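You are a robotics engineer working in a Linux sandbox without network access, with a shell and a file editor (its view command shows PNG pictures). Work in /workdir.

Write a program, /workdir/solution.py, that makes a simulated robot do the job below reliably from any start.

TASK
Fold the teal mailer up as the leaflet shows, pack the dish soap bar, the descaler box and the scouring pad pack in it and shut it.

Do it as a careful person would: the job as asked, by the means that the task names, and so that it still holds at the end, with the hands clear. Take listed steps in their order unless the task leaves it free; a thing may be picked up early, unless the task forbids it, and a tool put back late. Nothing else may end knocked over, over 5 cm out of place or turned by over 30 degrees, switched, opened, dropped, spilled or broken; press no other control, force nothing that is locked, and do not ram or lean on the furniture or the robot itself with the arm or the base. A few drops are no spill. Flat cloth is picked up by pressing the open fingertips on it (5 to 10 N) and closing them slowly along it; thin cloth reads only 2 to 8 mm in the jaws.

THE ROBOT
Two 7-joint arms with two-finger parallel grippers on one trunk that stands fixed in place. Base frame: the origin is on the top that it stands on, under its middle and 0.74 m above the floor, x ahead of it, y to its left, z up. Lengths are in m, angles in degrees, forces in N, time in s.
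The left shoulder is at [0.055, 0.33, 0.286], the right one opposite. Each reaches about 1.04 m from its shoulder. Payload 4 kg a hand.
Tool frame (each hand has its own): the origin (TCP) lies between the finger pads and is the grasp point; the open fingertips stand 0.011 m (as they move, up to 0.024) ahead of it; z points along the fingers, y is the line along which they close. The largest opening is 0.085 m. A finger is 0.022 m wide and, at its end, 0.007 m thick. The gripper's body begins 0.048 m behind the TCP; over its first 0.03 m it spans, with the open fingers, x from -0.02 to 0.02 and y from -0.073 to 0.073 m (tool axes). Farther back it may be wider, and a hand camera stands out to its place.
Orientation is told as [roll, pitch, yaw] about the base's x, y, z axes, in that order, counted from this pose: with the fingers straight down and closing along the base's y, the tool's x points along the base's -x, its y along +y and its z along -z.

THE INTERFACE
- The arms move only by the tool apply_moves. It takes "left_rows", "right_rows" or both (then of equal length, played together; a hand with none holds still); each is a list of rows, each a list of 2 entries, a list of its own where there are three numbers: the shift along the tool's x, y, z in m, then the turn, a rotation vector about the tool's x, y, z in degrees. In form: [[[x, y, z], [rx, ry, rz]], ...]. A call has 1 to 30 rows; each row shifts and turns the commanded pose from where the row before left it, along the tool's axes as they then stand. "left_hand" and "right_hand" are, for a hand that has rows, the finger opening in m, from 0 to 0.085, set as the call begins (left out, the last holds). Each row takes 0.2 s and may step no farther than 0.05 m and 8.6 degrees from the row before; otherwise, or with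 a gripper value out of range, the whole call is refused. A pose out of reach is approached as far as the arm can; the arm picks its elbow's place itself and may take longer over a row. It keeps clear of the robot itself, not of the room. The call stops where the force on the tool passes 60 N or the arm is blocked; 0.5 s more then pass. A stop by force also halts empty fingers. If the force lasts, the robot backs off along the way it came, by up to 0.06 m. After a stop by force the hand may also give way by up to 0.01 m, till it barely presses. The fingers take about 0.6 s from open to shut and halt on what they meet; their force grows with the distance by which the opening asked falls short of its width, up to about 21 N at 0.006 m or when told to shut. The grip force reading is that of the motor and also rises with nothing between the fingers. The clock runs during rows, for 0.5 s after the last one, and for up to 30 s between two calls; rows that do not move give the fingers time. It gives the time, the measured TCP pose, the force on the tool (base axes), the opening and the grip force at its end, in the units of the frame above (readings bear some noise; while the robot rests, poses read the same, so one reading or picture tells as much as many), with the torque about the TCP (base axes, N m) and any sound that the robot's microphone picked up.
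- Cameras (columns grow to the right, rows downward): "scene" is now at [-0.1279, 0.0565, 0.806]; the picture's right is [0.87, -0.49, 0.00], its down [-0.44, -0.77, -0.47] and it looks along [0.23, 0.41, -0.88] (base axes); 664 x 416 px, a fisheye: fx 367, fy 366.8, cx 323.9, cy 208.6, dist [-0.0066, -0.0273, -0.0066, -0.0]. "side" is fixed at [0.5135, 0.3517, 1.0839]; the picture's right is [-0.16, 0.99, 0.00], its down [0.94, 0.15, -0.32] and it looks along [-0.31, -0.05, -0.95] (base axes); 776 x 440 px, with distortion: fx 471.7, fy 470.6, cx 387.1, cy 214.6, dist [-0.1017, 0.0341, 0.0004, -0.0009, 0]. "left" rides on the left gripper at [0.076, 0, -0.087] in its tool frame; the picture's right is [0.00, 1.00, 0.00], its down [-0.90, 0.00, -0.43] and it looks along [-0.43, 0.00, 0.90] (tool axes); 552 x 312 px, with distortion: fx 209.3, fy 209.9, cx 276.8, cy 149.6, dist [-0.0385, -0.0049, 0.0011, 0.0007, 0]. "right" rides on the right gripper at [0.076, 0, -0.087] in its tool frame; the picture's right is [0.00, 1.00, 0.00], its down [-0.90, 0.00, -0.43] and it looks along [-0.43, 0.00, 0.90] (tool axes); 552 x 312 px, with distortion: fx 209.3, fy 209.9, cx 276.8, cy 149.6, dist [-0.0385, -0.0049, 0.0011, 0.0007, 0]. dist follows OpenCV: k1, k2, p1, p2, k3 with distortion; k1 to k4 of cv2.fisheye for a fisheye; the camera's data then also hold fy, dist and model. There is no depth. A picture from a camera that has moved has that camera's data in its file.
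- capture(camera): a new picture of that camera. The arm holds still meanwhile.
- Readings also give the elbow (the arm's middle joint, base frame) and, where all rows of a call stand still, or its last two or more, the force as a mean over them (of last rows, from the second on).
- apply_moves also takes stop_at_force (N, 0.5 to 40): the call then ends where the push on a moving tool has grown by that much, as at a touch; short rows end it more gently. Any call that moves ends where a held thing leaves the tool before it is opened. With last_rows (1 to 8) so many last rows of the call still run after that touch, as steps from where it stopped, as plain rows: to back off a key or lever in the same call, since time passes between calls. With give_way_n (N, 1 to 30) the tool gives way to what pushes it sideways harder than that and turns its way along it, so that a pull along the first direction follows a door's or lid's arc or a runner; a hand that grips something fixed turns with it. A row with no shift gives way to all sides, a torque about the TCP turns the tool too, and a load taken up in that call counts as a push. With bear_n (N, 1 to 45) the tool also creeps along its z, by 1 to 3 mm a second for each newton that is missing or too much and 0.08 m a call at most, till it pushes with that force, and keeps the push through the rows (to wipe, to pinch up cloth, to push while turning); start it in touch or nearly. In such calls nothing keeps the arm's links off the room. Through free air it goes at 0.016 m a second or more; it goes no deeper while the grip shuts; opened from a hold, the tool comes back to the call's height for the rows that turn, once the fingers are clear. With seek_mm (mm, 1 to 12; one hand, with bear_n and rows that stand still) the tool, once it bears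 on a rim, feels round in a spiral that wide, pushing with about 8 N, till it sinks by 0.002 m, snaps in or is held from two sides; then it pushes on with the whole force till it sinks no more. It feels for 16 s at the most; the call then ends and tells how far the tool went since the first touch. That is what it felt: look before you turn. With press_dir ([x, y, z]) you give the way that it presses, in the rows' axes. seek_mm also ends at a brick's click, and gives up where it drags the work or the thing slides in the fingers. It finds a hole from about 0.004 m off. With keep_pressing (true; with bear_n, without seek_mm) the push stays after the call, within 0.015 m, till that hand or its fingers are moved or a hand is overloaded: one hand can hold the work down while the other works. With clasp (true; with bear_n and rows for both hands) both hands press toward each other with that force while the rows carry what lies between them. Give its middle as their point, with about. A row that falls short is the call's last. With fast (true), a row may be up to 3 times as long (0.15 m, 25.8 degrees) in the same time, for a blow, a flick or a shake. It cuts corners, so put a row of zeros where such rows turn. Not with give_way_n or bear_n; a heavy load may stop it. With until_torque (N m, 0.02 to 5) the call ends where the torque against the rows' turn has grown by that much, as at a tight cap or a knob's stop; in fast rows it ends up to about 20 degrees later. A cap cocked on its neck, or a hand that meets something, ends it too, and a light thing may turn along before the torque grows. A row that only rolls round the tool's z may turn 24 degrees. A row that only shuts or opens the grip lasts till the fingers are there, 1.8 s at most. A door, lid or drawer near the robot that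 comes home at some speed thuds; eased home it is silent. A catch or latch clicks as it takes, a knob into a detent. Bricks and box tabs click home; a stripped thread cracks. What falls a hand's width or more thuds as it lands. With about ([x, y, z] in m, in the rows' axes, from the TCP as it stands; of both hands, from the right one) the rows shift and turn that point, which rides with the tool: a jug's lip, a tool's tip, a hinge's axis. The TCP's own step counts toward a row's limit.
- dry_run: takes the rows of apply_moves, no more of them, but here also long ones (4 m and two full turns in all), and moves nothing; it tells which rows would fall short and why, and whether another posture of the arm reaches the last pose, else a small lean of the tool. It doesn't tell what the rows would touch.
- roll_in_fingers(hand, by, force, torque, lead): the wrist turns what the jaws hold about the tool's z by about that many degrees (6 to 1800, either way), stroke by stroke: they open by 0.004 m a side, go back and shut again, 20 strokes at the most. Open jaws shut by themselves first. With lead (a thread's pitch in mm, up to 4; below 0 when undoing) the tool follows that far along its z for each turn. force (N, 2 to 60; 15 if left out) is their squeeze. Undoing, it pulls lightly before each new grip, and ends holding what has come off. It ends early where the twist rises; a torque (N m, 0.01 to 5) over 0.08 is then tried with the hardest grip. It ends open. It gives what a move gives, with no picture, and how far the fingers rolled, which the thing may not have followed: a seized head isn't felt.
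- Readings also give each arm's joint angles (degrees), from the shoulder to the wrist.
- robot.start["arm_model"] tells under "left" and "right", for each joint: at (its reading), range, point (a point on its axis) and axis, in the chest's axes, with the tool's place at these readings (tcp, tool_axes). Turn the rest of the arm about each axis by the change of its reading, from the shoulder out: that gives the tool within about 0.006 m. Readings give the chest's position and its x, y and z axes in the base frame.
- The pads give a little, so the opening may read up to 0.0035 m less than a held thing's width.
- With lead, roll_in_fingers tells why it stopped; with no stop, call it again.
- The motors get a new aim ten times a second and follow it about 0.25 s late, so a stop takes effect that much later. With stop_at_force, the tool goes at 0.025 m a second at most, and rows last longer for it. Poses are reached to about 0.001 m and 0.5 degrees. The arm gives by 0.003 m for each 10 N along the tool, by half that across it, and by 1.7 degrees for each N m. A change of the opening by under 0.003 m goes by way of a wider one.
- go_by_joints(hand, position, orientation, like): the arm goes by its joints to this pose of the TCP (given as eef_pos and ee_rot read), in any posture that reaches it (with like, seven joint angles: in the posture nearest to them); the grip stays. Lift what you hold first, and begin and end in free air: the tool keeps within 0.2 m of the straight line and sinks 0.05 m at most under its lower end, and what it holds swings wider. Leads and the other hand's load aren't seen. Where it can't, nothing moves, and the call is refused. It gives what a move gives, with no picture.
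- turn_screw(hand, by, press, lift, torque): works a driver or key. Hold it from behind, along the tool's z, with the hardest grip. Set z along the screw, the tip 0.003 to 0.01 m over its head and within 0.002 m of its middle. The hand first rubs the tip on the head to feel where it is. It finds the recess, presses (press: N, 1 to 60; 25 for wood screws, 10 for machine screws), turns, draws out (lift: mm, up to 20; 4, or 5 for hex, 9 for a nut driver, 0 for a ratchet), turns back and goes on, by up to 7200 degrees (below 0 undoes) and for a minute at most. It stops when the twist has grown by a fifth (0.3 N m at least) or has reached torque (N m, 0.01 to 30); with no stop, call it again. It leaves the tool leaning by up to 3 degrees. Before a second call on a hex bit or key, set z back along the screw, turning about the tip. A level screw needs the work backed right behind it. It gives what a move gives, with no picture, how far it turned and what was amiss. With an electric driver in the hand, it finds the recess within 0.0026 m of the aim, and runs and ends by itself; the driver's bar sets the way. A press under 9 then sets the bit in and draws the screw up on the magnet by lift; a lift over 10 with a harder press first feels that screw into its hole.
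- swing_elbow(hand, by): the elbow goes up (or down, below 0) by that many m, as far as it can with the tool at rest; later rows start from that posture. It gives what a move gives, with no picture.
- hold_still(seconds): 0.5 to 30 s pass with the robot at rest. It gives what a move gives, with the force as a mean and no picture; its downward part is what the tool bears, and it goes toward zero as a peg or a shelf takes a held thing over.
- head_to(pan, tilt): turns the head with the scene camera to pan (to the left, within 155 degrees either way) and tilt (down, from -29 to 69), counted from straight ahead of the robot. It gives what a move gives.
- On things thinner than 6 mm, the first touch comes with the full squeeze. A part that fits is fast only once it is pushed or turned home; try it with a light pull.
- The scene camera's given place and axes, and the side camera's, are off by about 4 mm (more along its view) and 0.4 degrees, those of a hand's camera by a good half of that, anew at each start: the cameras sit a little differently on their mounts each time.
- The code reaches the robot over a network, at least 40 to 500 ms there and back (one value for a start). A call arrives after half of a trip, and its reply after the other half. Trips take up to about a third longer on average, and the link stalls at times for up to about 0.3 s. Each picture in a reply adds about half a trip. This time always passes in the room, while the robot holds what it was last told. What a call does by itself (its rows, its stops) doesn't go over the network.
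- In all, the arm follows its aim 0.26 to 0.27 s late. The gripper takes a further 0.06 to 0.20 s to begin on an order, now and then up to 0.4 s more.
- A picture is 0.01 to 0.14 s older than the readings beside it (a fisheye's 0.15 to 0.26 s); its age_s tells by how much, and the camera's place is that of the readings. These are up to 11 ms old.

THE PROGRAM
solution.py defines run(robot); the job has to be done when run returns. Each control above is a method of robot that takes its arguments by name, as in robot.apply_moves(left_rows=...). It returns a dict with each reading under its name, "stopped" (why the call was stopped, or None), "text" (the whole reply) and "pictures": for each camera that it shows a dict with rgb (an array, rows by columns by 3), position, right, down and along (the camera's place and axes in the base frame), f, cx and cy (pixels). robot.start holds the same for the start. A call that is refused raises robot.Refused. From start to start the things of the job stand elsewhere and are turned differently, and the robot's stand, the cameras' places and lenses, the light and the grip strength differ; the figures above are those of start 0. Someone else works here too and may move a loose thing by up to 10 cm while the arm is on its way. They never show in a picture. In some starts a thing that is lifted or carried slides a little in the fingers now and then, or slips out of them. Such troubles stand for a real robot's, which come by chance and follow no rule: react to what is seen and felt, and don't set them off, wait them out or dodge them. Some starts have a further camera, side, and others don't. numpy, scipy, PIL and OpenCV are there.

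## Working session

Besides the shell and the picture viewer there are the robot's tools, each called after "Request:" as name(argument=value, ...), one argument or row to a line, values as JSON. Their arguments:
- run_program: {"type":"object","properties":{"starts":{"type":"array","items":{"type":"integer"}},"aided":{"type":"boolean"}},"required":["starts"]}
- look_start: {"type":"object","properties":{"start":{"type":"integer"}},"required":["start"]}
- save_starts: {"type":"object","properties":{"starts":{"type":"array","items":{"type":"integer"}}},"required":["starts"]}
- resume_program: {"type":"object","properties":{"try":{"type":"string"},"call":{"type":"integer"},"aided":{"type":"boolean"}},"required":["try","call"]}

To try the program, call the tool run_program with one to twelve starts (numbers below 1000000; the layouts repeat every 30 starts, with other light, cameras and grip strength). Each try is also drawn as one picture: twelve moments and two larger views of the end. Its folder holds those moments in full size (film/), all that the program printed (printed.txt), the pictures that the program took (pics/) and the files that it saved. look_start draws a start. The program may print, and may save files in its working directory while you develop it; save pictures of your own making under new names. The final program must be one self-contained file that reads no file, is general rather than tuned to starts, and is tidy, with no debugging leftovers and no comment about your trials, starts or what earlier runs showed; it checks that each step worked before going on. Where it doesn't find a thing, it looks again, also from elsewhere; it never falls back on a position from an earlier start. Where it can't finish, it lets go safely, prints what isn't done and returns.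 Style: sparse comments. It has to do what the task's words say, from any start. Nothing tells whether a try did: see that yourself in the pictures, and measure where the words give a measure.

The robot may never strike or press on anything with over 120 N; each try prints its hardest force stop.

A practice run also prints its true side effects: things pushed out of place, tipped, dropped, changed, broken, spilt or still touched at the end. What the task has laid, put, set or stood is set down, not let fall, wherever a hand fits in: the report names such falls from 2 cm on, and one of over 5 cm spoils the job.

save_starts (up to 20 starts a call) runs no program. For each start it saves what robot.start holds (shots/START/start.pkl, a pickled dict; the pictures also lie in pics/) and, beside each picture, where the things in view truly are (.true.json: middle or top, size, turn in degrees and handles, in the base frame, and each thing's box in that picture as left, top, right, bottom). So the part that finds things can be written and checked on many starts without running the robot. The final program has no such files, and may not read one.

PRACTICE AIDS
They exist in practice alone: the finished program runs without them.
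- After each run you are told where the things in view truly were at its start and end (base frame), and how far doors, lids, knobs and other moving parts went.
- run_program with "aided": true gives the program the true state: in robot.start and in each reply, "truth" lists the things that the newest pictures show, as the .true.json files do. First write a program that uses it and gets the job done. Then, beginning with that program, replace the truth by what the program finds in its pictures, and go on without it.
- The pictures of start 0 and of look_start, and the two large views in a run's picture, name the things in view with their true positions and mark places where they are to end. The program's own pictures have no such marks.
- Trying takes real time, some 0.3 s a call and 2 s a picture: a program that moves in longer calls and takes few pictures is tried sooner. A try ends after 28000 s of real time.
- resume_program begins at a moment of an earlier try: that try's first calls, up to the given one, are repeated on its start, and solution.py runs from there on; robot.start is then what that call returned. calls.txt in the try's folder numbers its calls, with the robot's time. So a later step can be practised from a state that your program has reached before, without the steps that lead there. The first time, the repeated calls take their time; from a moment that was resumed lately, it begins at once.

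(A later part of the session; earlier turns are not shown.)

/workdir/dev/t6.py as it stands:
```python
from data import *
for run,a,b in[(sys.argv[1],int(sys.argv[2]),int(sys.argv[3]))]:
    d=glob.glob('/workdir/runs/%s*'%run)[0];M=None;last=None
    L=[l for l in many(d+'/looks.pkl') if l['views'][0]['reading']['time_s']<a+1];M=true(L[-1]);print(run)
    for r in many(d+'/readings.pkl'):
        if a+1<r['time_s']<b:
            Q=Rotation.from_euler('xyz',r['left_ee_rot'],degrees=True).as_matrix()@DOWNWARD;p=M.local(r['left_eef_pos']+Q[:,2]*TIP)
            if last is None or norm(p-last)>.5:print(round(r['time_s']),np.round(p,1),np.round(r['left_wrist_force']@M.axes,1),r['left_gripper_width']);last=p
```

Request:
resume_program(
  try="082_start167",
  call=788,
  aided=true,
)

```text
start 167: the program ran to its end; ended at 1421 s after 48 calls; force stops 0; side effects: none; picture: runs/094_start167/film.png
truly, at the start (base frame, m): teal mailer middle [0.307, -0.368, 0.002], turned 79.0 degrees; dish soap bar middle [0.266, 0.182, 0.009], turned -126.0 degrees; teal mailer inside top [0.303, -0.367, 0.003], turned 79.0 degrees; descaler box middle [0.149, 0.18, 0.008], turned -142.0 degrees; scouring pad pack middle [0.121, -0.036, 0.008], turned -91.0 degrees; teal mailer left front ear middle [0.372, -0.495, 0.002], turned to -0.0 degrees (shut 90.0, open 0.0); teal mailer left inner wall middle [0.268, -0.573, 0.002], turned to 0.0 degrees (shut 90.0, open 0.0); teal mailer left wall top middle [0.276, -0.535, 0.002], turned to 0.0 degrees (shut 90.0, open 0.0); teal mailer left outer wall middle [0.283, -0.496, 0.002], turned to -0.0 degrees (shut 90.0, open 0.0); union nut middle [0.36, 0.07, 0.013], turned 92.0 degrees; teal mailer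 front wall middle [0.395, -0.384, 0.002], turned to -0.0 degrees (shut 90.0, open 0.0); teal mailer right inner wall middle [0.346, -0.163, 0.002], turned to 0.0 degrees (shut 90.0, open 0.0); teal mailer left back ear middle [0.2, -0.463, 0.002], turned to 0.0 degrees (shut 90.0, open 0.0); teal mailer right wall top middle [0.339, -0.201, 0.002], turned to 0.0 degrees (shut 90.0, open 0.0); teal mailer right front ear middle [0.415, -0.273, 0.002], turned to -0.0 degrees (shut 90.0, open 0.0); teal mailer right outer wall middle [0.332, -0.24, 0.002], turned to -0.0 degrees (shut 90.0, open 0.0)
truly, at the end (base frame, m): teal mailer middle [0.306, -0.198, 0.002], turned -146.0 degrees; teal mailer right wall top middle [0.231, -0.248, 0.075], turned to 84.3 degrees (shut 90.0, open 0.0); teal mailer lid middle [0.306, -0.198, 0.073], turned to 90.2 degrees (shut 90.0, open 0.0); teal mailer back wall middle [0.335, -0.241, 0.038], turned to 91.0 degrees (shut 90.0, open 0.0); teal mailer right inner wall middle [0.234, -0.246, 0.039], turned to 95.2 degrees (shut 90.0, open 0.0); teal mailer left wall top middle [0.381, -0.148, 0.075], turned to 83.8 degrees (shut 90.0, open 0.0); teal mailer right outer wall middle [0.228, -0.25, 0.038], turned to 89.7 degrees (shut 90.0, open 0.0); teal mailer tuck flap middle [0.278, -0.156, 0.039], turned to 89.5 degrees (shut 90.0, open 0.0); teal mailer front wall middle [0.277, -0.154, 0.038], turned to 89.2 degrees (shut 90.0, open 0.0); teal mailer left inner wall middle [0.378, -0.15, 0.039], turned to 95.6 degrees (shut 90.0, open 0.0); teal mailer left outer wall middle [0.384, -0.146, 0.038], turned to 89.7 degrees (shut 90.0, open 0.0); union nut middle [0.36, 0.07, 0.013], turned 92.0 degrees
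truly, parts that move: teal mailer left front ear turns from 90 (shut) to 0 (open) degrees: -0 at the start, -0 to -0 on the way, -0 at the end; teal mailer left inner wall turns from 90 (shut) to 0 (open) degrees: 0 at the start, 0 to 95.6 on the way, 95.6 at the end; teal mailer left wall top turns from 90 (shut) to 0 (open) degrees: 0 at the start, 0 to 83.9 on the way, 83.8 at the end; teal mailer left outer wall turns from 90 (shut) to 0 (open) degrees: -0 at the start, -0 to 90.3 on the way, 89.7 at the end; teal mailer front wall turns from 90 (shut) to 0 (open) degrees: -0 at the start, -0 to 90.5 on the way, 89.2 at the end; teal mailer right inner wall turns from 90 (shut) to 0 (open) degrees: 0 at the start, 0 to 95.2 on the way, 95.2 at the end; teal mailer left back ear turns from 90 (shut) to 0 (open) degrees: 0 at the start, 0 to 0 on the way, 0 at the end; teal mailer right wall top turns from 90 (shut) to 0 (open) degrees: 0 at the start, 0 to 84.3 on the way, 84.3 at the end
```

```bash
cd /workdir; for d in $(ls -d runs/* | tail -2); do echo $d; grep -v goods $d/log.txt | cut -c1-150; done; cd dev; sed -i "s/^for run,a,b in.*/for run,a,b in[(sys.argv[1],int(sys.argv[2]),int(sys.argv[3]))]:/" t6.py; python3 t6.py 094 1370 1415
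```

```text
runs/093_start167
now #1 t1329 L-0.1,-0.1,-0.0 R-0.9,0.6,2.3 M306,-198,-144 fr=90 ba=87 li=62 tu=111 w+=94 s+=90 t+=84 i+=95 fe-=90 w-=93 s-=90 t-=84 i-=96
turned #3 t1331 L1.0,-1.1,0.2 R-0.2,-0.7,3.0 M306,-198,-144 ba=90 li=64 tu=108
turned #5 t1332 L0.2,-2.0,1.2 R1.6,2.5,2.5 M305,-197,-144 
turned #7 t1334 L0.4,-1.6,0.3 R0.6,2.3,2.0 M305,-197,-145 
pressed #10 t1341 L-0.2,-1.8,0.2 R0.3,5.1,12.1 M305,-198,-145 li=92 tu=88
runs/094_start167
 see slr 0.04 {ba=92 li=23 tu=77} e0,-0,-0 #3 t1358 L-0.6,-0.7,0.2 R1.0,-0.4,0.4 M305,-197,-146 fr=90 ba=91 li=25 tu=75 w+=94 s+=90 t+=84 i+=95 w-=93 
== shutting the lid
set_up r 305 -197 214 [1] 0.026 (array([-101.,  -20.,   97.]), array([-0.22, -0.4 ]), 177) 1.0 s
  see slr 0.04 e-1,0,0 #10 t1368 L-0.2,-0.1,0.0 R0.0,-0.2,0.1 M305,-197,-146 
  see slr 0.03 e0,1,-0 #18 t1378 L0.6,-9.2,30.0 R0.0,0.0,0.1 M305,-197,-146 
led #22 t1390 L0.5,-7.1,29.0 R-0.1,-1.7,1.1 M306,-198,-146 li=62 tu=114
turned #24 t1391 L0.9,-7.1,30.0 R-1.5,3.4,2.9 M306,-198,-146 tu=109
turned #26 t1392 L-0.6,-7.8,28.2 R1.1,1.9,1.2 M306,-198,-146 li=64
turned #28 t1395 L0.5,-7.0,28.6 R-0.0,0.9,2.4 M306,-198,-146 
pressed 0.0688 #31 t1401 L0.5,-6.0,28.5 R1.3,4.8,11.7 M306,-198,-147 li=92 tu=88
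 see slr 0.03 {ba=91 li=89 tu=87} e1,-1,-0 #48 t1420 L0.3,-0.3,-0.1 R-0.0,-0.3,0.2 M306,-198,-146 li=90 tu=90
END
094
1373 [-96.4  -8.6  75.2] [-0.3 -9.1 29.9] 0.0
1378 [-96.5  -8.1  75.1] [ 0.9 -9.2 29.4] 0.0
1387 [-96.3  -7.2  75. ] [ 0.3 -7.7 28.9] 0.0
1398 [-96.5  -6.6  75. ] [ 0.6 -6.4 28.4] 0.0
1406 [-96.4  -6.9  75.6] [-1.4  1.9  6.2] 0.0
1407 [-95.9  -8.3  76.6] [-0.9  1.8  1.7] 0.0
1408 [-168.2   -4.6   93.4] [-0.3 -0.9  0.1] 0.0
1409 [-168.    -4.7   94. ] [-0.1 -0.2 -0.2] 0.0
1411 [-230.8   -8.6  169.9] [-0.3  0.1 -1.4] 0.0
1413 [-342.1  -67.4  249.7] [ 0.3 -0.7 -0.2] 0.0
1414 [-341.6  -67.2  249.5] [ 0.6  0.9 -0.2] 0.0
```

```bash
cd /workdir; dev/fin; grep -n "def shut(" -A32 solution.py; grep -n "open(\|pickle\|import " solution.py
```

```text
0
1845 solution.py
1734:    def shut(self):
1735-        arms, lid, tuck = self.arms, self.mailer.folds["lid"], self.mailer.folds["tuck"]
1736-        paths = [shut_path(lid, tuck, camera) for camera in (0, 180)]
1737-        if lid > 55 and tuck > 85:
1738-            paths = [(press[[2]] @ frame([0, 0, -0.03]), press[[2, 2, 2, 3, 4, 5]]) for _, press in paths]
1739-        stages = [[np.vstack(path) for path in paths]]
1740-        stay = (lambda places: (self.mailer.distance(places) < 0.001) & (self.footing(places, 45, [-5]) > 0)) if lid > 0 else None
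1741-        holds, steady = (rim_holds(), self.hold_down) if lid > 0 else (braces(), self.brace)
1742-        try:
1743-            hand, (pick,), hold = self.set_up(stages, holds, suits=stay)
1744-            self.let_go()
1745-            steady(other(hand), hold)
1746-        except NoRoom:
1747-            hand, (pick,), _ = self.set_up(stages, suits=stay)
1748-            self.let_go()
1749-        lead, press = paths[pick]
1750-        self.reach(hand, np.vstack([lead, press]), SPANS[0])
1751-        self.trace(hand, lead, 0.008, 3)
1752-        arms.wait(hand, 8)
1753-        for pose, grip in zip(press, (None, *SPANS[1:])):  # the fingers widen, or they would clamp the corner and lift it
1754-            self.trace(hand, [pose], 0.002, 3, grip)
1755-        self.trace(hand, press[3:], 0.003, stop_at_force=10)
1756-        arms.wait(hand, 15, bear_n=14)
1757-        arms.ease(hand)
1758-        arms.shift(hand, 0.08 * UP, 0.008)
1759-        self.let_go()
1760-
1761-    def make_room(self):
1762-        """Takes what lies nearest away from the good that is to be packed, or else from the mailer."""
1763-        wanted = self.things.get(self.wanted)
1764-        if wanted and norm((wanted.place - self.mailer.place)[:2]) < 0.45:
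1765-            return self.set_up([[HANDLES[1:2]]], suits=lambda places: norm((places - wanted.place)[..., :2]) > 0.48)
1766-        names = self.things.keys() & GOODS.keys() - self.cleared - {self.wanted}
2:from collections import namedtuple
3:from contextlib import suppress
5:import cv2
6:import numpy as np
7:from scipy.ndimage import uniform_filter1d
8:from scipy.spatial import cKDTree
9:from scipy.spatial.transform import Rotation
```

Request:
run_program(
  starts=[178,179,180,183,184,186,188,189,191,193,195,197],
)

```text
start 178: the program ran to its end; ended at 1719 s after 849 calls; force stops 0; side effects: none; picture: runs/095_start178/film.png
truly, at the start (base frame, m): teal mailer middle [0.214, -0.317, 0.002], turned 66.0 degrees; dish soap bar middle [0.22, 0.154, 0.009], turned 66.0 degrees; teal mailer inside top [0.21, -0.315, 0.003], turned 66.0 degrees; descaler box middle [0.303, 0.36, 0.008], turned 166.0 degrees; scouring pad pack middle [0.169, 0.355, 0.008], turned -5.0 degrees; union nut middle [0.31, 0.12, 0.013], turned 92.0 degrees; teal mailer right front ear middle [0.34, -0.249, 0.002], turned to -0.0 degrees (shut 90.0, open 0.0); teal mailer right inner wall middle [0.299, -0.126, 0.002], turned to 0.0 degrees (shut 90.0, open 0.0); teal mailer right wall top middle [0.283, -0.161, 0.002], turned to 0.0 degrees (shut 90.0, open 0.0); teal mailer right outer wall middle [0.267, -0.198, 0.002], turned to -0.0 degrees (shut 90.0, open 0.0); teal mailer front wall middle [0.295, -0.353, 0.002], turned to -0.0 degrees (shut 90.0, open 0.0); teal mailer right back ear middle [0.18, -0.177, 0.002], turned to 0.0 degrees (shut 90.0, open 0.0); teal mailer left front ear middle [0.248, -0.456, 0.002], turned to -0.0 degrees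 (shut 90.0, open 0.0)
truly, at the end (base frame, m): teal mailer middle [0.285, -0.144, 0.002], turned -159.0 degrees; dish soap bar middle [0.289, -0.145, 0.012], turned 112.0 degrees; teal mailer inside top [0.286, -0.148, 0.003], turned -159.0 degrees; descaler box middle [0.285, -0.147, 0.028], turned -69.0 degrees; scouring pad pack middle [0.29, -0.146, 0.044], turned 111.0 degrees; teal mailer lid middle [0.285, -0.144, 0.073], turned to 90.2 degrees (shut 90.0, open 0.0); teal mailer right wall top middle [0.201, -0.177, 0.075], turned to 86.2 degrees (shut 90.0, open 0.0); teal mailer back wall middle [0.304, -0.192, 0.038], turned to 91.0 degrees (shut 90.0, open 0.0); teal mailer left wall top middle [0.369, -0.111, 0.075], turned to 79.9 degrees (shut 90.0, open 0.0); teal mailer right lid wing middle [0.211, -0.174, 0.047], turned to 94.9 degrees (shut 90.0, open 0.0); teal mailer right back ear middle [0.211, -0.203, 0.036], turned to 89.5 degrees (shut 90.0, open 0.0); teal mailer right inner wall middle [0.204, -0.175, 0.039], turned to 93.2 degrees (shut 90.0, open 0.0); teal mailer right outer wall middle [0.198, -0.178, 0.038], turned to 89.6 degrees (shut 90.0, open 0.0); teal mailer left lid wing middle [0.359, -0.116, 0.047], turned to 95.4 degrees (shut 90.0, open 0.0); teal mailer left back ear middle [0.379, -0.138, 0.036], turned to 89.5 degrees (shut 90.0, open 0.0); teal mailer right front ear middle [0.19, -0.149, 0.037], turned to 89.5 degrees (shut 90.0, open 0.0)
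truly, parts that move: teal mailer right front ear turns from 90 (shut) to 0 (open) degrees: -0 at the start, -31.3 to 157.8 on the way, 89.5 at the end; teal mailer right inner wall turns from 90 (shut) to 0 (open) degrees: 0 at the start, 0 to 111 on the way, 93.2 at the end; teal mailer right wall top turns from 90 (shut) to 0 (open) degrees: 0 at the start, 0 to 87.7 on the way, 86.2 at the end; teal mailer right outer wall turns from 90 (shut) to 0 (open) degrees: -0 at the start, -0.1 to 90.3 on the way, 89.6 at the end; teal mailer front wall turns from 90 (shut) to 0 (open) degrees: -0 at the start, -0 to 148.3 on the way, 89.3 at the end; teal mailer right back ear turns from 90 (shut) to 0 (open) degrees: 0 at the start, -20.4 to 146.8 on the way, 89.5 at the end; teal mailer left front ear turns from 90 (shut) to 0 (open) degrees: -0 at the start, -31.3 to 156 on the way, 89.5 at the end; teal mailer back wall turns from 90 (shut) to 0 (open) degrees: -0 at the start, -0 to 145.7 on the way, 91 at the end

start 179: the program ran to its end; ended at 1644 s after 896 calls; force stops 0; side effects: none; picture: runs/095_start179/film.png
truly, at the start (base frame, m): teal mailer middle [0.244, -0.182, 0.002], turned 80.0 degrees; dish soap bar middle [0.152, 0.531, 0.009], turned -152.0 degrees; teal mailer inside top [0.24, -0.182, 0.003], turned 80.0 degrees; descaler box middle [0.275, 0.366, 0.008], turned 33.0 degrees; scouring pad pack middle [0.04, 0.232, 0.008], turned 11.0 degrees; teal mailer right front ear middle [0.35, -0.086, 0.002], turned to -0.0 degrees (shut 90.0, open 0.0); teal mailer right inner wall middle [0.28, 0.023, 0.002], turned to 0.0 degrees (shut 90.0, open 0.0); teal mailer right wall top middle [0.273, -0.015,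 0.002], turned to 0.0 degrees (shut 90.0, open 0.0); teal mailer right outer wall middle [0.266, -0.054, 0.002], turned to -0.0 degrees (shut 90.0, open 0.0); teal mailer front wall middle [0.332, -0.198, 0.002], turned to -0.0 degrees (shut 90.0, open 0.0); teal mailer right back ear middle [0.177, -0.056, 0.002], turned to 0.0 degrees (shut 90.0, open 0.0); union nut middle [0.31, 0.22, 0.013], turned 92.0 degrees; teal mailer back wall middle [0.156, -0.167, 0.002], turned to -0.0 degrees (shut 90.0, open 0.0); teal mailer right lid wing middle [0.09, -0.045, 0.002], turned to 0.0 degrees (shut 90.0, open 0.0); teal mailer left front ear middle [0.311, -0.309, 0.002], turned to -0.0 degrees (shut 90.0, open 0.0); teal mailer lid middle [0.07, -0.152, 0.002], turned to -0.0 degrees (shut 90.0, open 0.0)
truly, at the end (base frame, m): teal mailer middle [0.291, -0.147, 0.002], turned -158.0 degrees; dish soap bar middle [0.291, -0.156, 0.012], turned -68.0 degrees; teal mailer inside top [0.292, -0.151, 0.003], turned -158.0 degrees; descaler box middle [0.29, -0.15, 0.028], turned -68.0 degrees; scouring pad pack middle [0.291, -0.149, 0.044], turned 112.0 degrees; teal mailer lid middle [0.291, -0.147, 0.073], turned to 90.4 degrees (shut 90.0, open 0.0); teal mailer right wall top middle [0.207, -0.181, 0.075], turned to 80.2 degrees (shut 90.0, open 0.0); teal mailer back wall middle [0.31, -0.195, 0.038], turned to 91.0 degrees (shut 90.0, open 0.0); union nut middle [0.31, 0.22, 0.013], turned 92.0 degrees; teal mailer left wall top middle [0.374, -0.113, 0.075], turned to 85.5 degrees (shut 90.0, open 0.0); teal mailer right inner wall middle [0.211, -0.18, 0.04], turned to 99.2 degrees (shut 90.0, open 0.0); teal mailer right outer wall middle [0.204, -0.182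, 0.038], turned to 89.7 degrees (shut 90.0, open 0.0); teal mailer left lid wing middle [0.365, -0.119, 0.046], turned to 94.7 degrees (shut 90.0, open 0.0); teal mailer left back ear middle [0.385, -0.139, 0.036], turned to 89.5 degrees (shut 90.0, open 0.0); teal mailer right front ear middle [0.196, -0.154, 0.037], turned to 89.5 degrees (shut 90.0, open 0.0); teal mailer left inner wall middle [0.371, -0.114, 0.039], turned to 94.0 degrees (shut 90.0, open 0.0)
truly, parts that move: teal mailer right front ear turns from 90 (shut) to 0 (open) degrees: -0 at the start, -29.3 to 157 on the way, 89.5 at the end; teal mailer right inner wall turns from 90 (shut) to 0 (open) degrees: 0 at the start, 0 to 123 on the way, 99.2 at the end; teal mailer right wall top turns from 90 (shut) to 0 (open) degrees: 0 at the start, 0 to 82.4 on the way, 80.2 at the end; teal mailer right outer wall turns from 90 (shut) to 0 (open) degrees: -0 at the start, -0.1 to 90.3 on the way, 89.7 at the end; teal mailer front wall turns from 90 (shut) to 0 (open) degrees: -0 at the start, -0 to 147.8 on the way, 89.3 at the end; teal mailer right back ear turns from 90 (shut) to 0 (open) degrees: 0 at the start, -21.5 to 151.1 on the way, 89.4 at the end; teal mailer back wall turns from 90 (shut) to 0 (open) degrees: -0 at the start, -0 to 146.2 on the way, 91 at the end; teal mailer right lid wing turns from 90 (shut) to 0 (open) degrees: 0 at the start, 0 to 167.7 on the way, 94.2 at the end
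packing the dish soap bar: the dish soap bar is not where it was

start 180: the program ran to its end; ended at 1527 s after 759 calls; force stops 0; side effects: none; picture: runs/095_start180/film.png
truly, at the start (base frame, m): teal mailer middle [0.239, 0.064, 0.002], turned 125.0 degrees; dish soap bar middle [0.245, 0.519, 0.009], turned 129.0 degrees; teal mailer inside top [0.236, 0.062, 0.003], turned 125.0 degrees; descaler box middle [0.227, 0.669, 0.008], turned -24.0 degrees; scouring pad pack middle [0.09, 0.58, 0.008], turned -140.0 degrees; teal mailer left front ear middle [0.375, 0.02, 0.002], turned to -0.0 degrees (shut 90.0, open 0.0); teal mailer left outer wall middle [0.313, -0.043, 0.002], turned to -0.0 degrees (shut 90.0, open 0.0); teal mailer left wall top middle [0.335, -0.076, 0.002], turned to 0.0 degrees (shut 90.0, open 0.0); teal mailer front wall middle [0.312, 0.114, 0.002], turned to -0.0 degrees (shut 90.0, open 0.0); teal mailer left inner wall middle [0.358, -0.108, 0.002], turned to 0.0 degrees (shut 90.0, open 0.0); teal mailer left back ear middle [0.231, -0.079, 0.002], turned to 0.0 degrees (shut 90.0, open 0.0); teal mailer back wall middle [0.166, 0.013, 0.002], turned to -0.0 degrees (shut 90.0, open 0.0); teal mailer right front ear middle [0.247, 0.207, 0.002], turned to -0.0 degrees (shut 90.0, open 0.0); teal mailer right outer wall middle [0.165, 0.171, 0.002], turned to -0.0 degrees (shut 90.0, open 0.0); teal mailer left lid wing middle [0.156, -0.126, 0.002], turned to 0.0 degrees (shut 90.0, open 0.0); union nut middle [0.31, 0.42, 0.013], turned 92.0 degrees
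truly, at the end (base frame, m): teal mailer middle [0.283, -0.041, 0.002], turned -143.0 degrees; dish soap bar middle [0.288, -0.046, 0.012], turned -54.0 degrees; descaler box middle [0.285, -0.043, 0.028], turned 127.0 degrees; scouring pad pack middle [0.288, -0.044, 0.044], turned 127.0 degrees; teal mailer right wall top middle [0.211, -0.096, 0.075], turned to 78.1 degrees (shut 90.0, open 0.0); teal mailer lid middle [0.283, -0.041, 0.073], turned to 90.8 degrees (shut 90.0, open 0.0); teal mailer back wall middle [0.314, -0.083, 0.038], turned to 91.0 degrees (shut 90.0, open 0.0); teal mailer right lid wing middle [0.221, -0.091, 0.046], turned to 94.9 degrees (shut 90.0, open 0.0); teal mailer right back ear middle [0.228, -0.118, 0.036], turned to 89.5 degrees (shut 90.0, open 0.0); teal mailer right inner wall middle [0.214, -0.093, 0.04], turned to 101.3 degrees (shut 90.0, open 0.0); teal mailer left wall top middle [0.355, 0.013, 0.075], turned to 85.3 degrees (shut 90.0, open 0.0); teal mailer right outer wall middle [0.208, -0.098, 0.038], turned to 89.7 degrees (shut 90.0, open 0.0); teal mailer right front ear middle [0.193, -0.072, 0.037], turned to 89.5 degrees (shut 90.0, open 0.0); teal mailer left lid wing middle [0.348, 0.005, 0.046], turned to 95.7 degrees (shut 90.0, open 0.0); teal mailer tuck flap middle [0.253, -0.001, 0.038], turned to 88.8 degrees (shut 90.0, open 0.0); teal mailer left back ear middle [0.372, -0.01, 0.036], turned to 89.5 degrees (shut 90.0, open 0.0)
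truly, parts that move: teal mailer left front ear turns from 90 (shut) to 0 (open) degrees: -0 at the start, -29.8 to 155.7 on the way, 89.5 at the end; teal mailer left outer wall turns from 90 (shut) to 0 (open) degrees: -0 at the start, -5.6 to 89.9 on the way, 89.6 at the end; teal mailer left wall top turns from 90 (shut) to 0 (open) degrees: 0 at the start, 0 to 98.1 on the way, 85.3 at the end; teal mailer front wall turns from 90 (shut) to 0 (open) degrees: -0 at the start, -0 to 147.9 on the way, 89.3 at the end; teal mailer left inner wall turns from 90 (shut) to 0 (open) degrees: 0 at the start, 0 to 109.2 on the way, 94.1 at the end; teal mailer left back ear turns from 90 (shut) to 0 (open) degrees: 0 at the start, -21.4 to 161.2 on the way, 89.5 at the end; teal mailer back wall turns from 90 (shut) to 0 (open) degrees: -0 at the start, -0 to 146.2 on the way, 91 at the end; teal mailer right front ear turns from 90 (shut) to 0 (open) degrees: -0 at the start, -29.8 to 157 on the way, 89.5 at the end

start 183: the program ran to its end; ended at 1589 s after 818 calls; force stops 0; side effects: none; picture: runs/095_start183/film.png
truly, at the start (base frame, m): teal mailer middle [0.344, -0.399, 0.002], turned 102.0 degrees; dish soap bar middle [0.196, 0.122, 0.009], turned 137.0 degrees; teal mailer inside top [0.34, -0.399, 0.003], turned 102.0 degrees; descaler box middle [0.27, 0.299, 0.008], turned 84.0 degrees; scouring pad pack middle [0.06, -0.121, 0.008], turned 62.0 degrees; teal mailer left front ear middle [0.454, -0.491, 0.002], turned to -0.0 degrees (shut 90.0, open 0.0); teal mailer left outer wall middle [0.371, -0.526, 0.002], turned to -0.0 degrees (shut 90.0, open 0.0); teal mailer front wall middle [0.431, -0.38, 0.002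], turned to -0.0 degrees (shut 90.0, open 0.0); teal mailer left wall top middle [0.38, -0.565, 0.002], turned to 0.0 degrees (shut 90.0, open 0.0); teal mailer left inner wall middle [0.388, -0.603, 0.002], turned to 0.0 degrees (shut 90.0, open 0.0); union nut middle [0.41, 0.07, 0.013], turned 92.0 degrees; teal mailer left back ear middle [0.282, -0.528, 0.002], turned to 0.0 degrees (shut 90.0, open 0.0); teal mailer back wall middle [0.257, -0.417, 0.002], turned to -0.0 degrees (shut 90.0, open 0.0); teal mailer right front ear middle [0.406, -0.27, 0.002], turned to -0.0 degrees (shut 90.0, open 0.0); teal mailer right outer wall middle [0.317, -0.271, 0.002], turned to -0.0 degrees (shut 90.0, open 0.0); teal mailer left lid wing middle [0.195, -0.542, 0.002], turned to 0.0 degrees (shut 90.0, open 0.0)
truly, at the end (base frame, m): teal mailer middle [0.397, -0.157, 0.002], turned 58.0 degrees; dish soap bar middle [0.393, -0.153, 0.012], turned 148.0 degrees; descaler box middle [0.394, -0.157, 0.028], turned -32.0 degrees; scouring pad pack middle [0.394, -0.152, 0.044], turned 148.0 degrees; teal mailer lid middle [0.397, -0.157, 0.073], turned to 90.5 degrees (shut 90.0, open 0.0); teal mailer right wall top middle [0.445, -0.081, 0.075], turned to 78.3 degrees (shut 90.0, open 0.0); teal mailer left wall top middle [0.349, -0.233, 0.074], turned to 93.2 degrees (shut 90.0, open 0.0); teal mailer back wall middle [0.353, -0.13, 0.038], turned to 91.0 degrees (shut 90.0, open 0.0); teal mailer left lid wing middle [0.353, -0.223, 0.046], turned to 96.2 degrees (shut 90.0, open 0.0); teal mailer tuck flap middle [0.439, -0.184, 0.039], turned to 89.2 degrees (shut 90.0, open 0.0); teal mailer right inner wall middle [0.443, -0.084, 0.04], turned to 101.1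 degrees (shut 90.0, open 0.0); teal mailer front wall middle [0.442, -0.186, 0.038], turned to 89.3 degrees (shut 90.0, open 0.0); teal mailer left inner wall middle [0.351, -0.23, 0.038], turned to 86.3 degrees (shut 90.0, open 0.0); teal mailer right outer wall middle [0.447, -0.078, 0.038], turned to 89.7 degrees (shut 90.0, open 0.0); teal mailer left back ear middle [0.325, -0.218, 0.036], turned to 89.5 degrees (shut 90.0, open 0.0); teal mailer left outer wall middle [0.347, -0.236, 0.038], turned to 89.6 degrees (shut 90.0, open 0.0)
truly, parts that move: teal mailer left front ear turns from 90 (shut) to 0 (open) degrees: -0 at the start, -31.3 to 157.4 on the way, 89.5 at the end; teal mailer left outer wall turns from 90 (shut) to 0 (open) degrees: -0 at the start, -5.6 to 90.3 on the way, 89.6 at the end; teal mailer front wall turns from 90 (shut) to 0 (open) degrees: -0 at the start, -0 to 148.3 on the way, 89.3 at the end; teal mailer left wall top turns from 90 (shut) to 0 (open) degrees: 0 at the start, 0 to 98.2 on the way, 93.2 at the end; teal mailer left inner wall turns from 90 (shut) to 0 (open) degrees: 0 at the start, 0 to 101 on the way, 86.3 at the end; teal mailer left back ear turns from 90 (shut) to 0 (open) degrees: 0 at the start, -20.5 to 160.1 on the way, 89.5 at the end; teal mailer back wall turns from 90 (shut) to 0 (open) degrees: -0 at the start, -0.1 to 145.9 on the way, 91 at the end; teal mailer right front ear turns from 90 (shut) to 0 (open) degrees: -0 at the start, -31.3 to 155.2 on the way, 89.5 at the end

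start 184: the program ran to its end; ended at 1589 s after 883 calls; force stops 0; side effects: none; picture: runs/095_start184/film.png
truly, at the start (base frame, m): teal mailer middle [0.09, -0.136, 0.002], turned 31.0 degrees; dish soap bar middle [0.386, 0.325, 0.009], turned -128.0 degrees; teal mailer inside top [0.088, -0.132, 0.003], turned 31.0 degrees; descaler box middle [0.49, 0.139, 0.008], turned -50.0 degrees; scouring pad pack middle [0.241, 0.193, 0.008], turned 32.0 degrees; union nut middle [0.375, 0.007, 0.013], turned 47.0 degrees; teal mailer right inner wall middle [0.269, -0.028, 0.002], turned to 0.0 degrees (shut 90.0, open 0.0); teal mailer right wall top middle [0.235, -0.048, 0.002], turned to 0.0 degrees (shut 90.0, open 0.0); teal mailer right front ear middle [0.232, -0.153, 0.002], turned to -0.0 degrees (shut 90.0, open 0.0); teal mailer right outer wall middle [0.201, -0.069, 0.002], turned to -0.0 degrees (shut 90.0, open 0.0); teal mailer right back ear middle [0.142, -0.002, 0.002], turned to 0.0 degrees (shut 90.0, open 0.0)
truly, at the end (base frame, m): teal mailer middle [0.245, -0.1, 0.002], turned -143.0 degrees; dish soap bar middle [0.249, -0.105, 0.012], turned 125.0 degrees; teal mailer inside top [0.247, -0.104, 0.003], turned -143.0 degrees; descaler box middle [0.246, -0.103, 0.028], turned 127.0 degrees; scouring pad pack middle [0.246, -0.105, 0.044], turned -53.0 degrees; teal mailer right wall top middle [0.172, -0.154, 0.075], turned to 80.2 degrees (shut 90.0, open 0.0); teal mailer lid middle [0.245, -0.101, 0.072], turned to 91.3 degrees (shut 90.0, open 0.0); teal mailer back wall middle [0.276, -0.142, 0.038], turned to 91.0 degrees (shut 90.0, open 0.0); teal mailer right lid wing middle [0.182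, -0.15, 0.046], turned to 94.8 degrees (shut 90.0, open 0.0); teal mailer right back ear middle [0.19, -0.177, 0.036], turned to 89.5 degrees (shut 90.0, open 0.0); teal mailer right inner wall middle [0.175, -0.152, 0.04], turned to 99.2 degrees (shut 90.0, open 0.0); teal mailer left wall top middle [0.317, -0.046, 0.074], turned to 92.3 degrees (shut 90.0, open 0.0); teal mailer right outer wall middle [0.17, -0.156, 0.038], turned to 89.7 degrees (shut 90.0, open 0.0); teal mailer right front ear middle [0.155, -0.131, 0.037], turned to 89.5 degrees (shut 90.0, open 0.0); teal mailer left lid wing middle [0.31, -0.054, 0.046], turned to 95.2 degrees (shut 90.0, open 0.0); teal mailer left back ear middle [0.334, -0.069, 0.036], turned to 89.5 degrees (shut 90.0, open 0.0)
truly, parts that move: teal mailer right inner wall turns from 90 (shut) to 0 (open) degrees: 0 at the start, 0 to 122.2 on the way, 99.2 at the end; teal mailer right wall top turns from 90 (shut) to 0 (open) degrees: 0 at the start, 0 to 82.1 on the way, 80.2 at the end; teal mailer right front ear turns from 90 (shut) to 0 (open) degrees: -0 at the start, -27.9 to 156.8 on the way, 89.5 at the end; teal mailer right outer wall turns from 90 (shut) to 0 (open) degrees: -0 at the start, -0.1 to 90.3 on the way, 89.7 at the end; teal mailer right back ear turns from 90 (shut) to 0 (open) degrees: 0 at the start, -6.4 to 148.2 on the way, 89.5 at the end; teal mailer right lid wing turns from 90 (shut) to 0 (open) degrees: 0 at the start, 0 to 168.8 on the way, 94.8 at the end; teal mailer front wall turns from 90 (shut) to 0 (open) degrees: -0 at the start, -0 to 147.5 on the way, 89.3 at the end; teal mailer back wall turns from 90 (shut) to 0 (open) degrees: -0 at the start, -0.1 to 146 on the way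, 91 at the end
packing the descaler box: the fingers did not get hold of the descaler box

start 186: the program ran to its end; ended at 1395 s after 786 calls; force stops 0; side effects: none; picture: runs/095_start186/film.png
truly, at the start (base frame, m): teal mailer middle [0.231, -0.287, 0.002], turned 65.0 degrees; dish soap bar middle [0.242, 0.322, 0.009], turned 176.0 degrees; teal mailer inside top [0.227, -0.285, 0.003], turned 65.0 degrees; descaler box middle [0.306, 0.224, 0.008], turned -40.0 degrees; scouring pad pack middle [0.081, 0.133, 0.008], turned -56.0 degrees; union nut middle [0.31, 0.12, 0.013], turned 92.0 degrees; teal mailer right front ear middle [0.358, -0.22, 0.002], turned to -0.0 degrees (shut 90.0, open 0.0); teal mailer front wall middle [0.312, -0.324, 0.002], turned to -0.0 degrees (shut 90.0, open 0.0); teal mailer right inner wall middle [0.318, -0.097, 0.002], turned to 0.0 degrees (shut 90.0, open 0.0); teal mailer right outer wall middle [0.285, -0.169, 0.002], turned to -0.0 degrees (shut 90.0, open 0.0); teal mailer right wall top middle [0.302, -0.133, 0.002], turned to 0.0 degrees (shut 90.0, open 0.0); teal mailer left front ear middle [0.263, -0.426, 0.002], turned to -0.0 degrees (shut 90.0, open 0.0); teal mailer right back ear middle [0.199, -0.148, 0.002], turned to 0.0 degrees (shut 90.0, open 0.0); teal mailer back wall middle [0.15, -0.25, 0.002], turned to -0.0 degrees (shut 90.0, open 0.0)
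truly, at the end (base frame, m): teal mailer middle [0.278, -0.117, 0.002], turned -160.0 degrees; dish soap bar middle [0.28, -0.119, 0.012], turned -71.0 degrees; teal mailer inside top [0.279, -0.121, 0.003], turned -160.0 degrees; descaler box middle [0.279, -0.12, 0.028], turned -70.0 degrees; scouring pad pack middle [0.282, -0.118, 0.044], turned 108.0 degrees; teal mailer lid middle [0.278, -0.117, 0.073], turned to 90.7 degrees (shut 90.0, open 0.0); teal mailer right wall top middle [0.193, -0.147, 0.075], turned to 78.8 degrees (shut 90.0, open 0.0); teal mailer back wall middle [0.295, -0.166, 0.038], turned to 91.0 degrees (shut 90.0, open 0.0); teal mailer left wall top middle [0.363, -0.087, 0.074], turned to 91.1 degrees (shut 90.0, open 0.0); teal mailer right lid wing middle [0.203, -0.146, 0.046], turned to 93.4 degrees (shut 90.0, open 0.0); teal mailer right back ear middle [0.203, -0.174, 0.036], turned to 89.5 degrees (shut 90.0, open 0.0); teal mailer right inner wall middle [0.197, -0.146, 0.04], turned to 100.5 degrees (shut 90.0, open 0.0); teal mailer right outer wall middle [0.19, -0.148, 0.038], turned to 89.7 degrees (shut 90.0, open 0.0); teal mailer left lid wing middle [0.353, -0.092, 0.046], turned to 95.5 degrees (shut 90.0, open 0.0); teal mailer left back ear middle [0.372, -0.114, 0.036], turned to 89.5 degrees (shut 90.0, open 0.0); teal mailer right front ear middle [0.183, -0.119, 0.037], turned to 89.5 degrees (shut 90.0, open 0.0)
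truly, parts that move: teal mailer right front ear turns from 90 (shut) to 0 (open) degrees: -0 at the start, -30 to 157.4 on the way, 89.5 at the end; teal mailer front wall turns from 90 (shut) to 0 (open) degrees: -0 at the start, -0 to 148 on the way, 89.3 at the end; teal mailer right inner wall turns from 90 (shut) to 0 (open) degrees: 0 at the start, 0 to 123.4 on the way, 100.5 at the end; teal mailer right outer wall turns from 90 (shut) to 0 (open) degrees: -0 at the start, -0.1 to 90.3 on the way, 89.7 at the end; teal mailer right wall top turns from 90 (shut) to 0 (open) degrees: 0 at the start, 0 to 80.9 on the way, 78.8 at the end; teal mailer left front ear turns from 90 (shut) to 0 (open) degrees: -0 at the start, -30 to 155.5 on the way, 89.5 at the end; teal mailer right back ear turns from 90 (shut) to 0 (open) degrees: 0 at the start, -21.5 to 147 on the way, 89.5 at the end; teal mailer back wall turns from 90 (shut) to 0 (open) degrees: -0 at the start, -0.1 to 146.2 on the way, 91 at the end

start 188: the program ran to its end; ended at 1687 s after 862 calls; force stops 0; side effects: none; picture: runs/095_start188/film.png
truly, at the start (base frame, m): teal mailer middle [0.044, -0.149, 0.002], turned 61.0 degrees; dish soap bar middle [0.304, 0.32, 0.009], turned -23.0 degrees; teal mailer inside top [0.04, -0.147, 0.003], turned 61.0 degrees; descaler box middle [0.286, 0.103, 0.008], turned 42.0 degrees; scouring pad pack middle [0.207, 0.23, 0.008], turned -132.0 degrees; union nut middle [0.375, 0.007, 0.013], turned 47.0 degrees; teal mailer right front ear middle [0.175, -0.093, 0.002], turned to -0.0 degrees (shut 90.0, open 0.0); teal mailer right inner wall middle [0.146, 0.033, 0.002], turned to 0.0 degrees (shut 90.0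, open 0.0); teal mailer right wall top middle [0.127, -0.001, 0.002], turned to 0.0 degrees (shut 90.0, open 0.0); teal mailer right outer wall middle [0.107, -0.035, 0.002], turned to -0.0 degrees (shut 90.0, open 0.0); teal mailer front wall middle [0.121, -0.192, 0.002], turned to 0.0 degrees (shut 90.0, open 0.0)
truly, at the end (base frame, m): teal mailer middle [0.232, -0.097, 0.002], turned -56.0 degrees; dish soap bar middle [0.239, -0.094, 0.012], turned 34.0 degrees; teal mailer inside top [0.235, -0.095, 0.003], turned -56.0 degrees; descaler box middle [0.235, -0.096, 0.028], turned 34.0 degrees; scouring pad pack middle [0.237, -0.097, 0.044], turned 34.0 degrees; teal mailer lid middle [0.232, -0.097, 0.073], turned to 90.1 degrees (shut 90.0, open 0.0); teal mailer left wall top middle [0.182, -0.022, 0.075], turned to 79.1 degrees (shut 90.0, open 0.0); teal mailer back wall middle [0.275, -0.069, 0.038], turned to 91.0 degrees (shut 90.0, open 0.0); teal mailer right wall top middle [0.282, -0.172, 0.075], turned to 80.4 degrees (shut 90.0, open 0.0); teal mailer left lid wing middle [0.189, -0.03, 0.047], turned to 94.1 degrees (shut 90.0, open 0.0); teal mailer left back ear middle [0.206, -0.006, 0.036], turned to 89.5 degrees (shut 90.0, open 0.0); teal mailer left inner wall middle [0.184, -0.025, 0.04], turned to 100.2 degrees (shut 90.0, open 0.0); union nut middle [0.375, 0.007, 0.013], turned 47.0 degrees; teal mailer right lid wing middle [0.278, -0.164, 0.047], turned to 92.3 degrees (shut 90.0, open 0.0); teal mailer left outer wall middle [0.18, -0.019, 0.038], turned to 89.7 degrees (shut 90.0, open 0.0); teal mailer right back ear middle [0.306, -0.156, 0.036], turned to 89.5 degrees (shut 90.0, open 0.0)
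truly, parts that move: teal mailer right front ear turns from 90 (shut) to 0 (open) degrees: -0 at the start, -29.1 to 156.5 on the way, 89.5 at the end; teal mailer right inner wall turns from 90 (shut) to 0 (open) degrees: 0 at the start, 0 to 109.4 on the way, 98.9 at the end; teal mailer right wall top turns from 90 (shut) to 0 (open) degrees: 0 at the start, 0 to 97.9 on the way, 80.4 at the end; teal mailer right outer wall turns from 90 (shut) to 0 (open) degrees: -0 at the start, -0.8 to 90.1 on the way, 89.7 at the end; teal mailer front wall turns from 90 (shut) to 0 (open) degrees: 0 at the start, 0 to 147.8 on the way, 89.3 at the end; teal mailer right back ear turns from 90 (shut) to 0 (open) degrees: -0 at the start, -7 to 161.5 on the way, 89.5 at the end; teal mailer back wall turns from 90 (shut) to 0 (open) degrees: 0 at the start, -0.3 to 146.5 on the way, 91 at the end; teal mailer left front ear turns from 90 (shut) to 0 (open) degrees: -0 at the start, -29.1 to 157.4 on the way, 89.5 at the end

start 189: the program ran to its end; ended at 1580 s after 784 calls; force stops 0; side effects: none; picture: runs/095_start189/film.png
truly, at the start (base frame, m): teal mailer middle [0.146, -0.139, 0.002], turned 16.0 degrees; dish soap bar middle [0.303, 0.407, 0.009], turned -90.0 degrees; teal mailer inside top [0.145, -0.135, 0.003], turned 16.0 degrees; descaler box middle [0.695, 0.262, 0.008], turned 111.0 degrees; scouring pad pack middle [0.388, 0.316, 0.008], turned -56.0 degrees; teal mailer right front ear middle [0.279, -0.193, 0.002], turned to -0.0 degrees (shut 90.0, open 0.0); teal mailer right inner wall middle [0.348, -0.082, 0.002], turned to 0.0 degrees (shut 90.0, open 0.0); teal mailer right wall top middle [0.31, -0.093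, 0.002], turned to 0.0 degrees (shut 90.0, open 0.0); teal mailer right outer wall middle [0.271, -0.104, 0.002], turned to -0.0 degrees (shut 90.0, open 0.0); teal mailer front wall middle [0.171, -0.225, 0.002], turned to -0.0 degrees (shut 90.0, open 0.0); union nut middle [0.516, 0.078, 0.013], turned 47.0 degrees
truly, at the end (base frame, m): teal mailer middle [0.35, 0.055, 0.002], turned -171.0 degrees; dish soap bar middle [0.35, 0.049, 0.012], turned 99.0 degrees; teal mailer inside top [0.351, 0.051, 0.003], turned -171.0 degrees; descaler box middle [0.35, 0.052, 0.028], turned -81.0 degrees; scouring pad pack middle [0.349, 0.05, 0.044], turned -81.0 degrees; teal mailer left wall top middle [0.439, 0.07, 0.075], turned to 80.3 degrees (shut 90.0, open 0.0); teal mailer lid middle [0.351, 0.055, 0.072], turned to 91.4 degrees (shut 90.0, open 0.0); teal mailer left outer wall middle [0.443, 0.07, 0.038], turned to 89.7 degrees (shut 90.0, open 0.0); teal mailer left back ear middle [0.444, 0.042, 0.036], turned to 89.5 degrees (shut 90.0, open 0.0); teal mailer left inner wall middle [0.436, 0.069, 0.04], turned to 99.1 degrees (shut 90.0, open 0.0); union nut middle [0.516, 0.078, 0.013], turned 47.0 degrees; teal mailer right wall top middle [0.262, 0.04, 0.075], turned to 80.0 degrees (shut 90.0, open 0.0); teal mailer left front ear middle [0.435, 0.099, 0.037], turned to 89.5 degrees (shut 90.0, open 0.0); teal mailer back wall middle [0.359, 0.004, 0.038], turned to 91.0 degrees (shut 90.0, open 0.0); teal mailer right lid wing middle [0.273, 0.04, 0.046], turned to 95.6 degrees (shut 90.0, open 0.0); teal mailer right back ear middle [0.266, 0.012, 0.036], turned to 89.5 degrees (shut 90.0, open 0.0)
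truly, parts that move: teal mailer right front ear turns from 90 (shut) to 0 (open) degrees: -0 at the start, -28.1 to 156 on the way, 89.5 at the end; teal mailer right inner wall turns from 90 (shut) to 0 (open) degrees: 0 at the start, -0.1 to 112 on the way, 99.4 at the end; teal mailer right wall top turns from 90 (shut) to 0 (open) degrees: 0 at the start, 0 to 81.4 on the way, 80 at the end; teal mailer right outer wall turns from 90 (shut) to 0 (open) degrees: -0 at the start, -0.2 to 90 on the way, 89.7 at the end; teal mailer front wall turns from 90 (shut) to 0 (open) degrees: -0 at the start, -0 to 147.5 on the way, 89.3 at the end; teal mailer right back ear turns from 90 (shut) to 0 (open) degrees: 0 at the start, -20.3 to 147.9 on the way, 89.5 at the end; teal mailer right lid wing turns from 90 (shut) to 0 (open) degrees: 0 at the start, 0 to 168.6 on the way, 95.6 at the end; teal mailer back wall turns from 90 (shut) to 0 (open) degrees: -0 at the start, -0 to 145.8 on the way, 91 at the end

start 191: the program ran to its end; ended at 1846 s after 966 calls; force stops 0; side effects: none; picture: runs/095_start191/film.png
truly, at the start (base frame, m): teal mailer middle [0.269, -0.382, 0.002], turned 48.0 degrees; dish soap bar middle [0.038, 0.229, 0.009], turned 174.0 degrees; teal mailer inside top [0.266, -0.379, 0.003], turned 48.0 degrees; descaler box middle [0.281, 0.327, 0.008], turned 180.0 degrees; scouring pad pack middle [0.217, 0.173, 0.008], turned 14.0 degrees; teal mailer right front ear middle [0.41, -0.357, 0.002], turned to -0.0 degrees (shut 90.0, open 0.0); union nut middle [0.36, 0.07, 0.013], turned 92.0 degrees; teal mailer right outer wall middle [0.356, -0.286, 0.002], turned to -0.0 degrees (shut 90.0, open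 0.0); teal mailer right wall top middle [0.383, -0.256, 0.002], turned to 0.0 degrees (shut 90.0, open 0.0); teal mailer front wall middle [0.335, -0.442, 0.002], turned to -0.0 degrees (shut 90.0, open 0.0); teal mailer right inner wall middle [0.41, -0.227, 0.002], turned to 0.0 degrees (shut 90.0, open 0.0); teal mailer right back ear middle [0.28, -0.239, 0.002], turned to 0.0 degrees (shut 90.0, open 0.0); teal mailer back wall middle [0.203, -0.322, 0.002], turned to -0.0 degrees (shut 90.0, open 0.0); teal mailer left front ear middle [0.258, -0.525, 0.002], turned to -0.0 degrees (shut 90.0, open 0.0); teal mailer left outer wall middle [0.182, -0.478, 0.002], turned to -0.0 degrees (shut 90.0, open 0.0); teal mailer right lid wing middle [0.212, -0.183, 0.002], turned to 0.0 degrees (shut 90.0, open 0.0)
truly, at the end (base frame, m): teal mailer middle [0.347, -0.197, 0.002], turned 14.0 degrees; dish soap bar middle [0.346, -0.19, 0.012], turned 104.0 degrees; teal mailer inside top [0.346, -0.193, 0.003], turned 14.0 degrees; descaler box middle [0.346, -0.194, 0.028], turned -76.0 degrees; scouring pad pack middle [0.347, -0.194, 0.044], turned -74.0 degrees; teal mailer right wall top middle [0.434, -0.175, 0.075], turned to 79.5 degrees (shut 90.0, open 0.0); teal mailer lid middle [0.346, -0.197, 0.074], turned to 89.6 degrees (shut 90.0, open 0.0); teal mailer right lid wing middle [0.424, -0.176, 0.047], turned to 93.4 degrees (shut 90.0, open 0.0); teal mailer right back ear middle [0.427, -0.147, 0.036], turned to 89.5 degrees (shut 90.0, open 0.0); teal mailer right inner wall middle [0.43, -0.176, 0.04], turned to 99.9 degrees (shut 90.0, open 0.0); teal mailer back wall middle [0.334, -0.147, 0.038], turned to 91.0 degrees (shut 90.0, open 0.0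); teal mailer right outer wall middle [0.437, -0.174, 0.038], turned to 89.7 degrees (shut 90.0, open 0.0); teal mailer right front ear middle [0.441, -0.204, 0.037], turned to 89.5 degrees (shut 90.0, open 0.0); teal mailer left wall top middle [0.259, -0.219, 0.075], turned to 80.6 degrees (shut 90.0, open 0.0); teal mailer tuck flap middle [0.359, -0.245, 0.04], turned to 90.1 degrees (shut 90.0, open 0.0); teal mailer front wall middle [0.359, -0.248, 0.038], turned to 89.2 degrees (shut 90.0, open 0.0)
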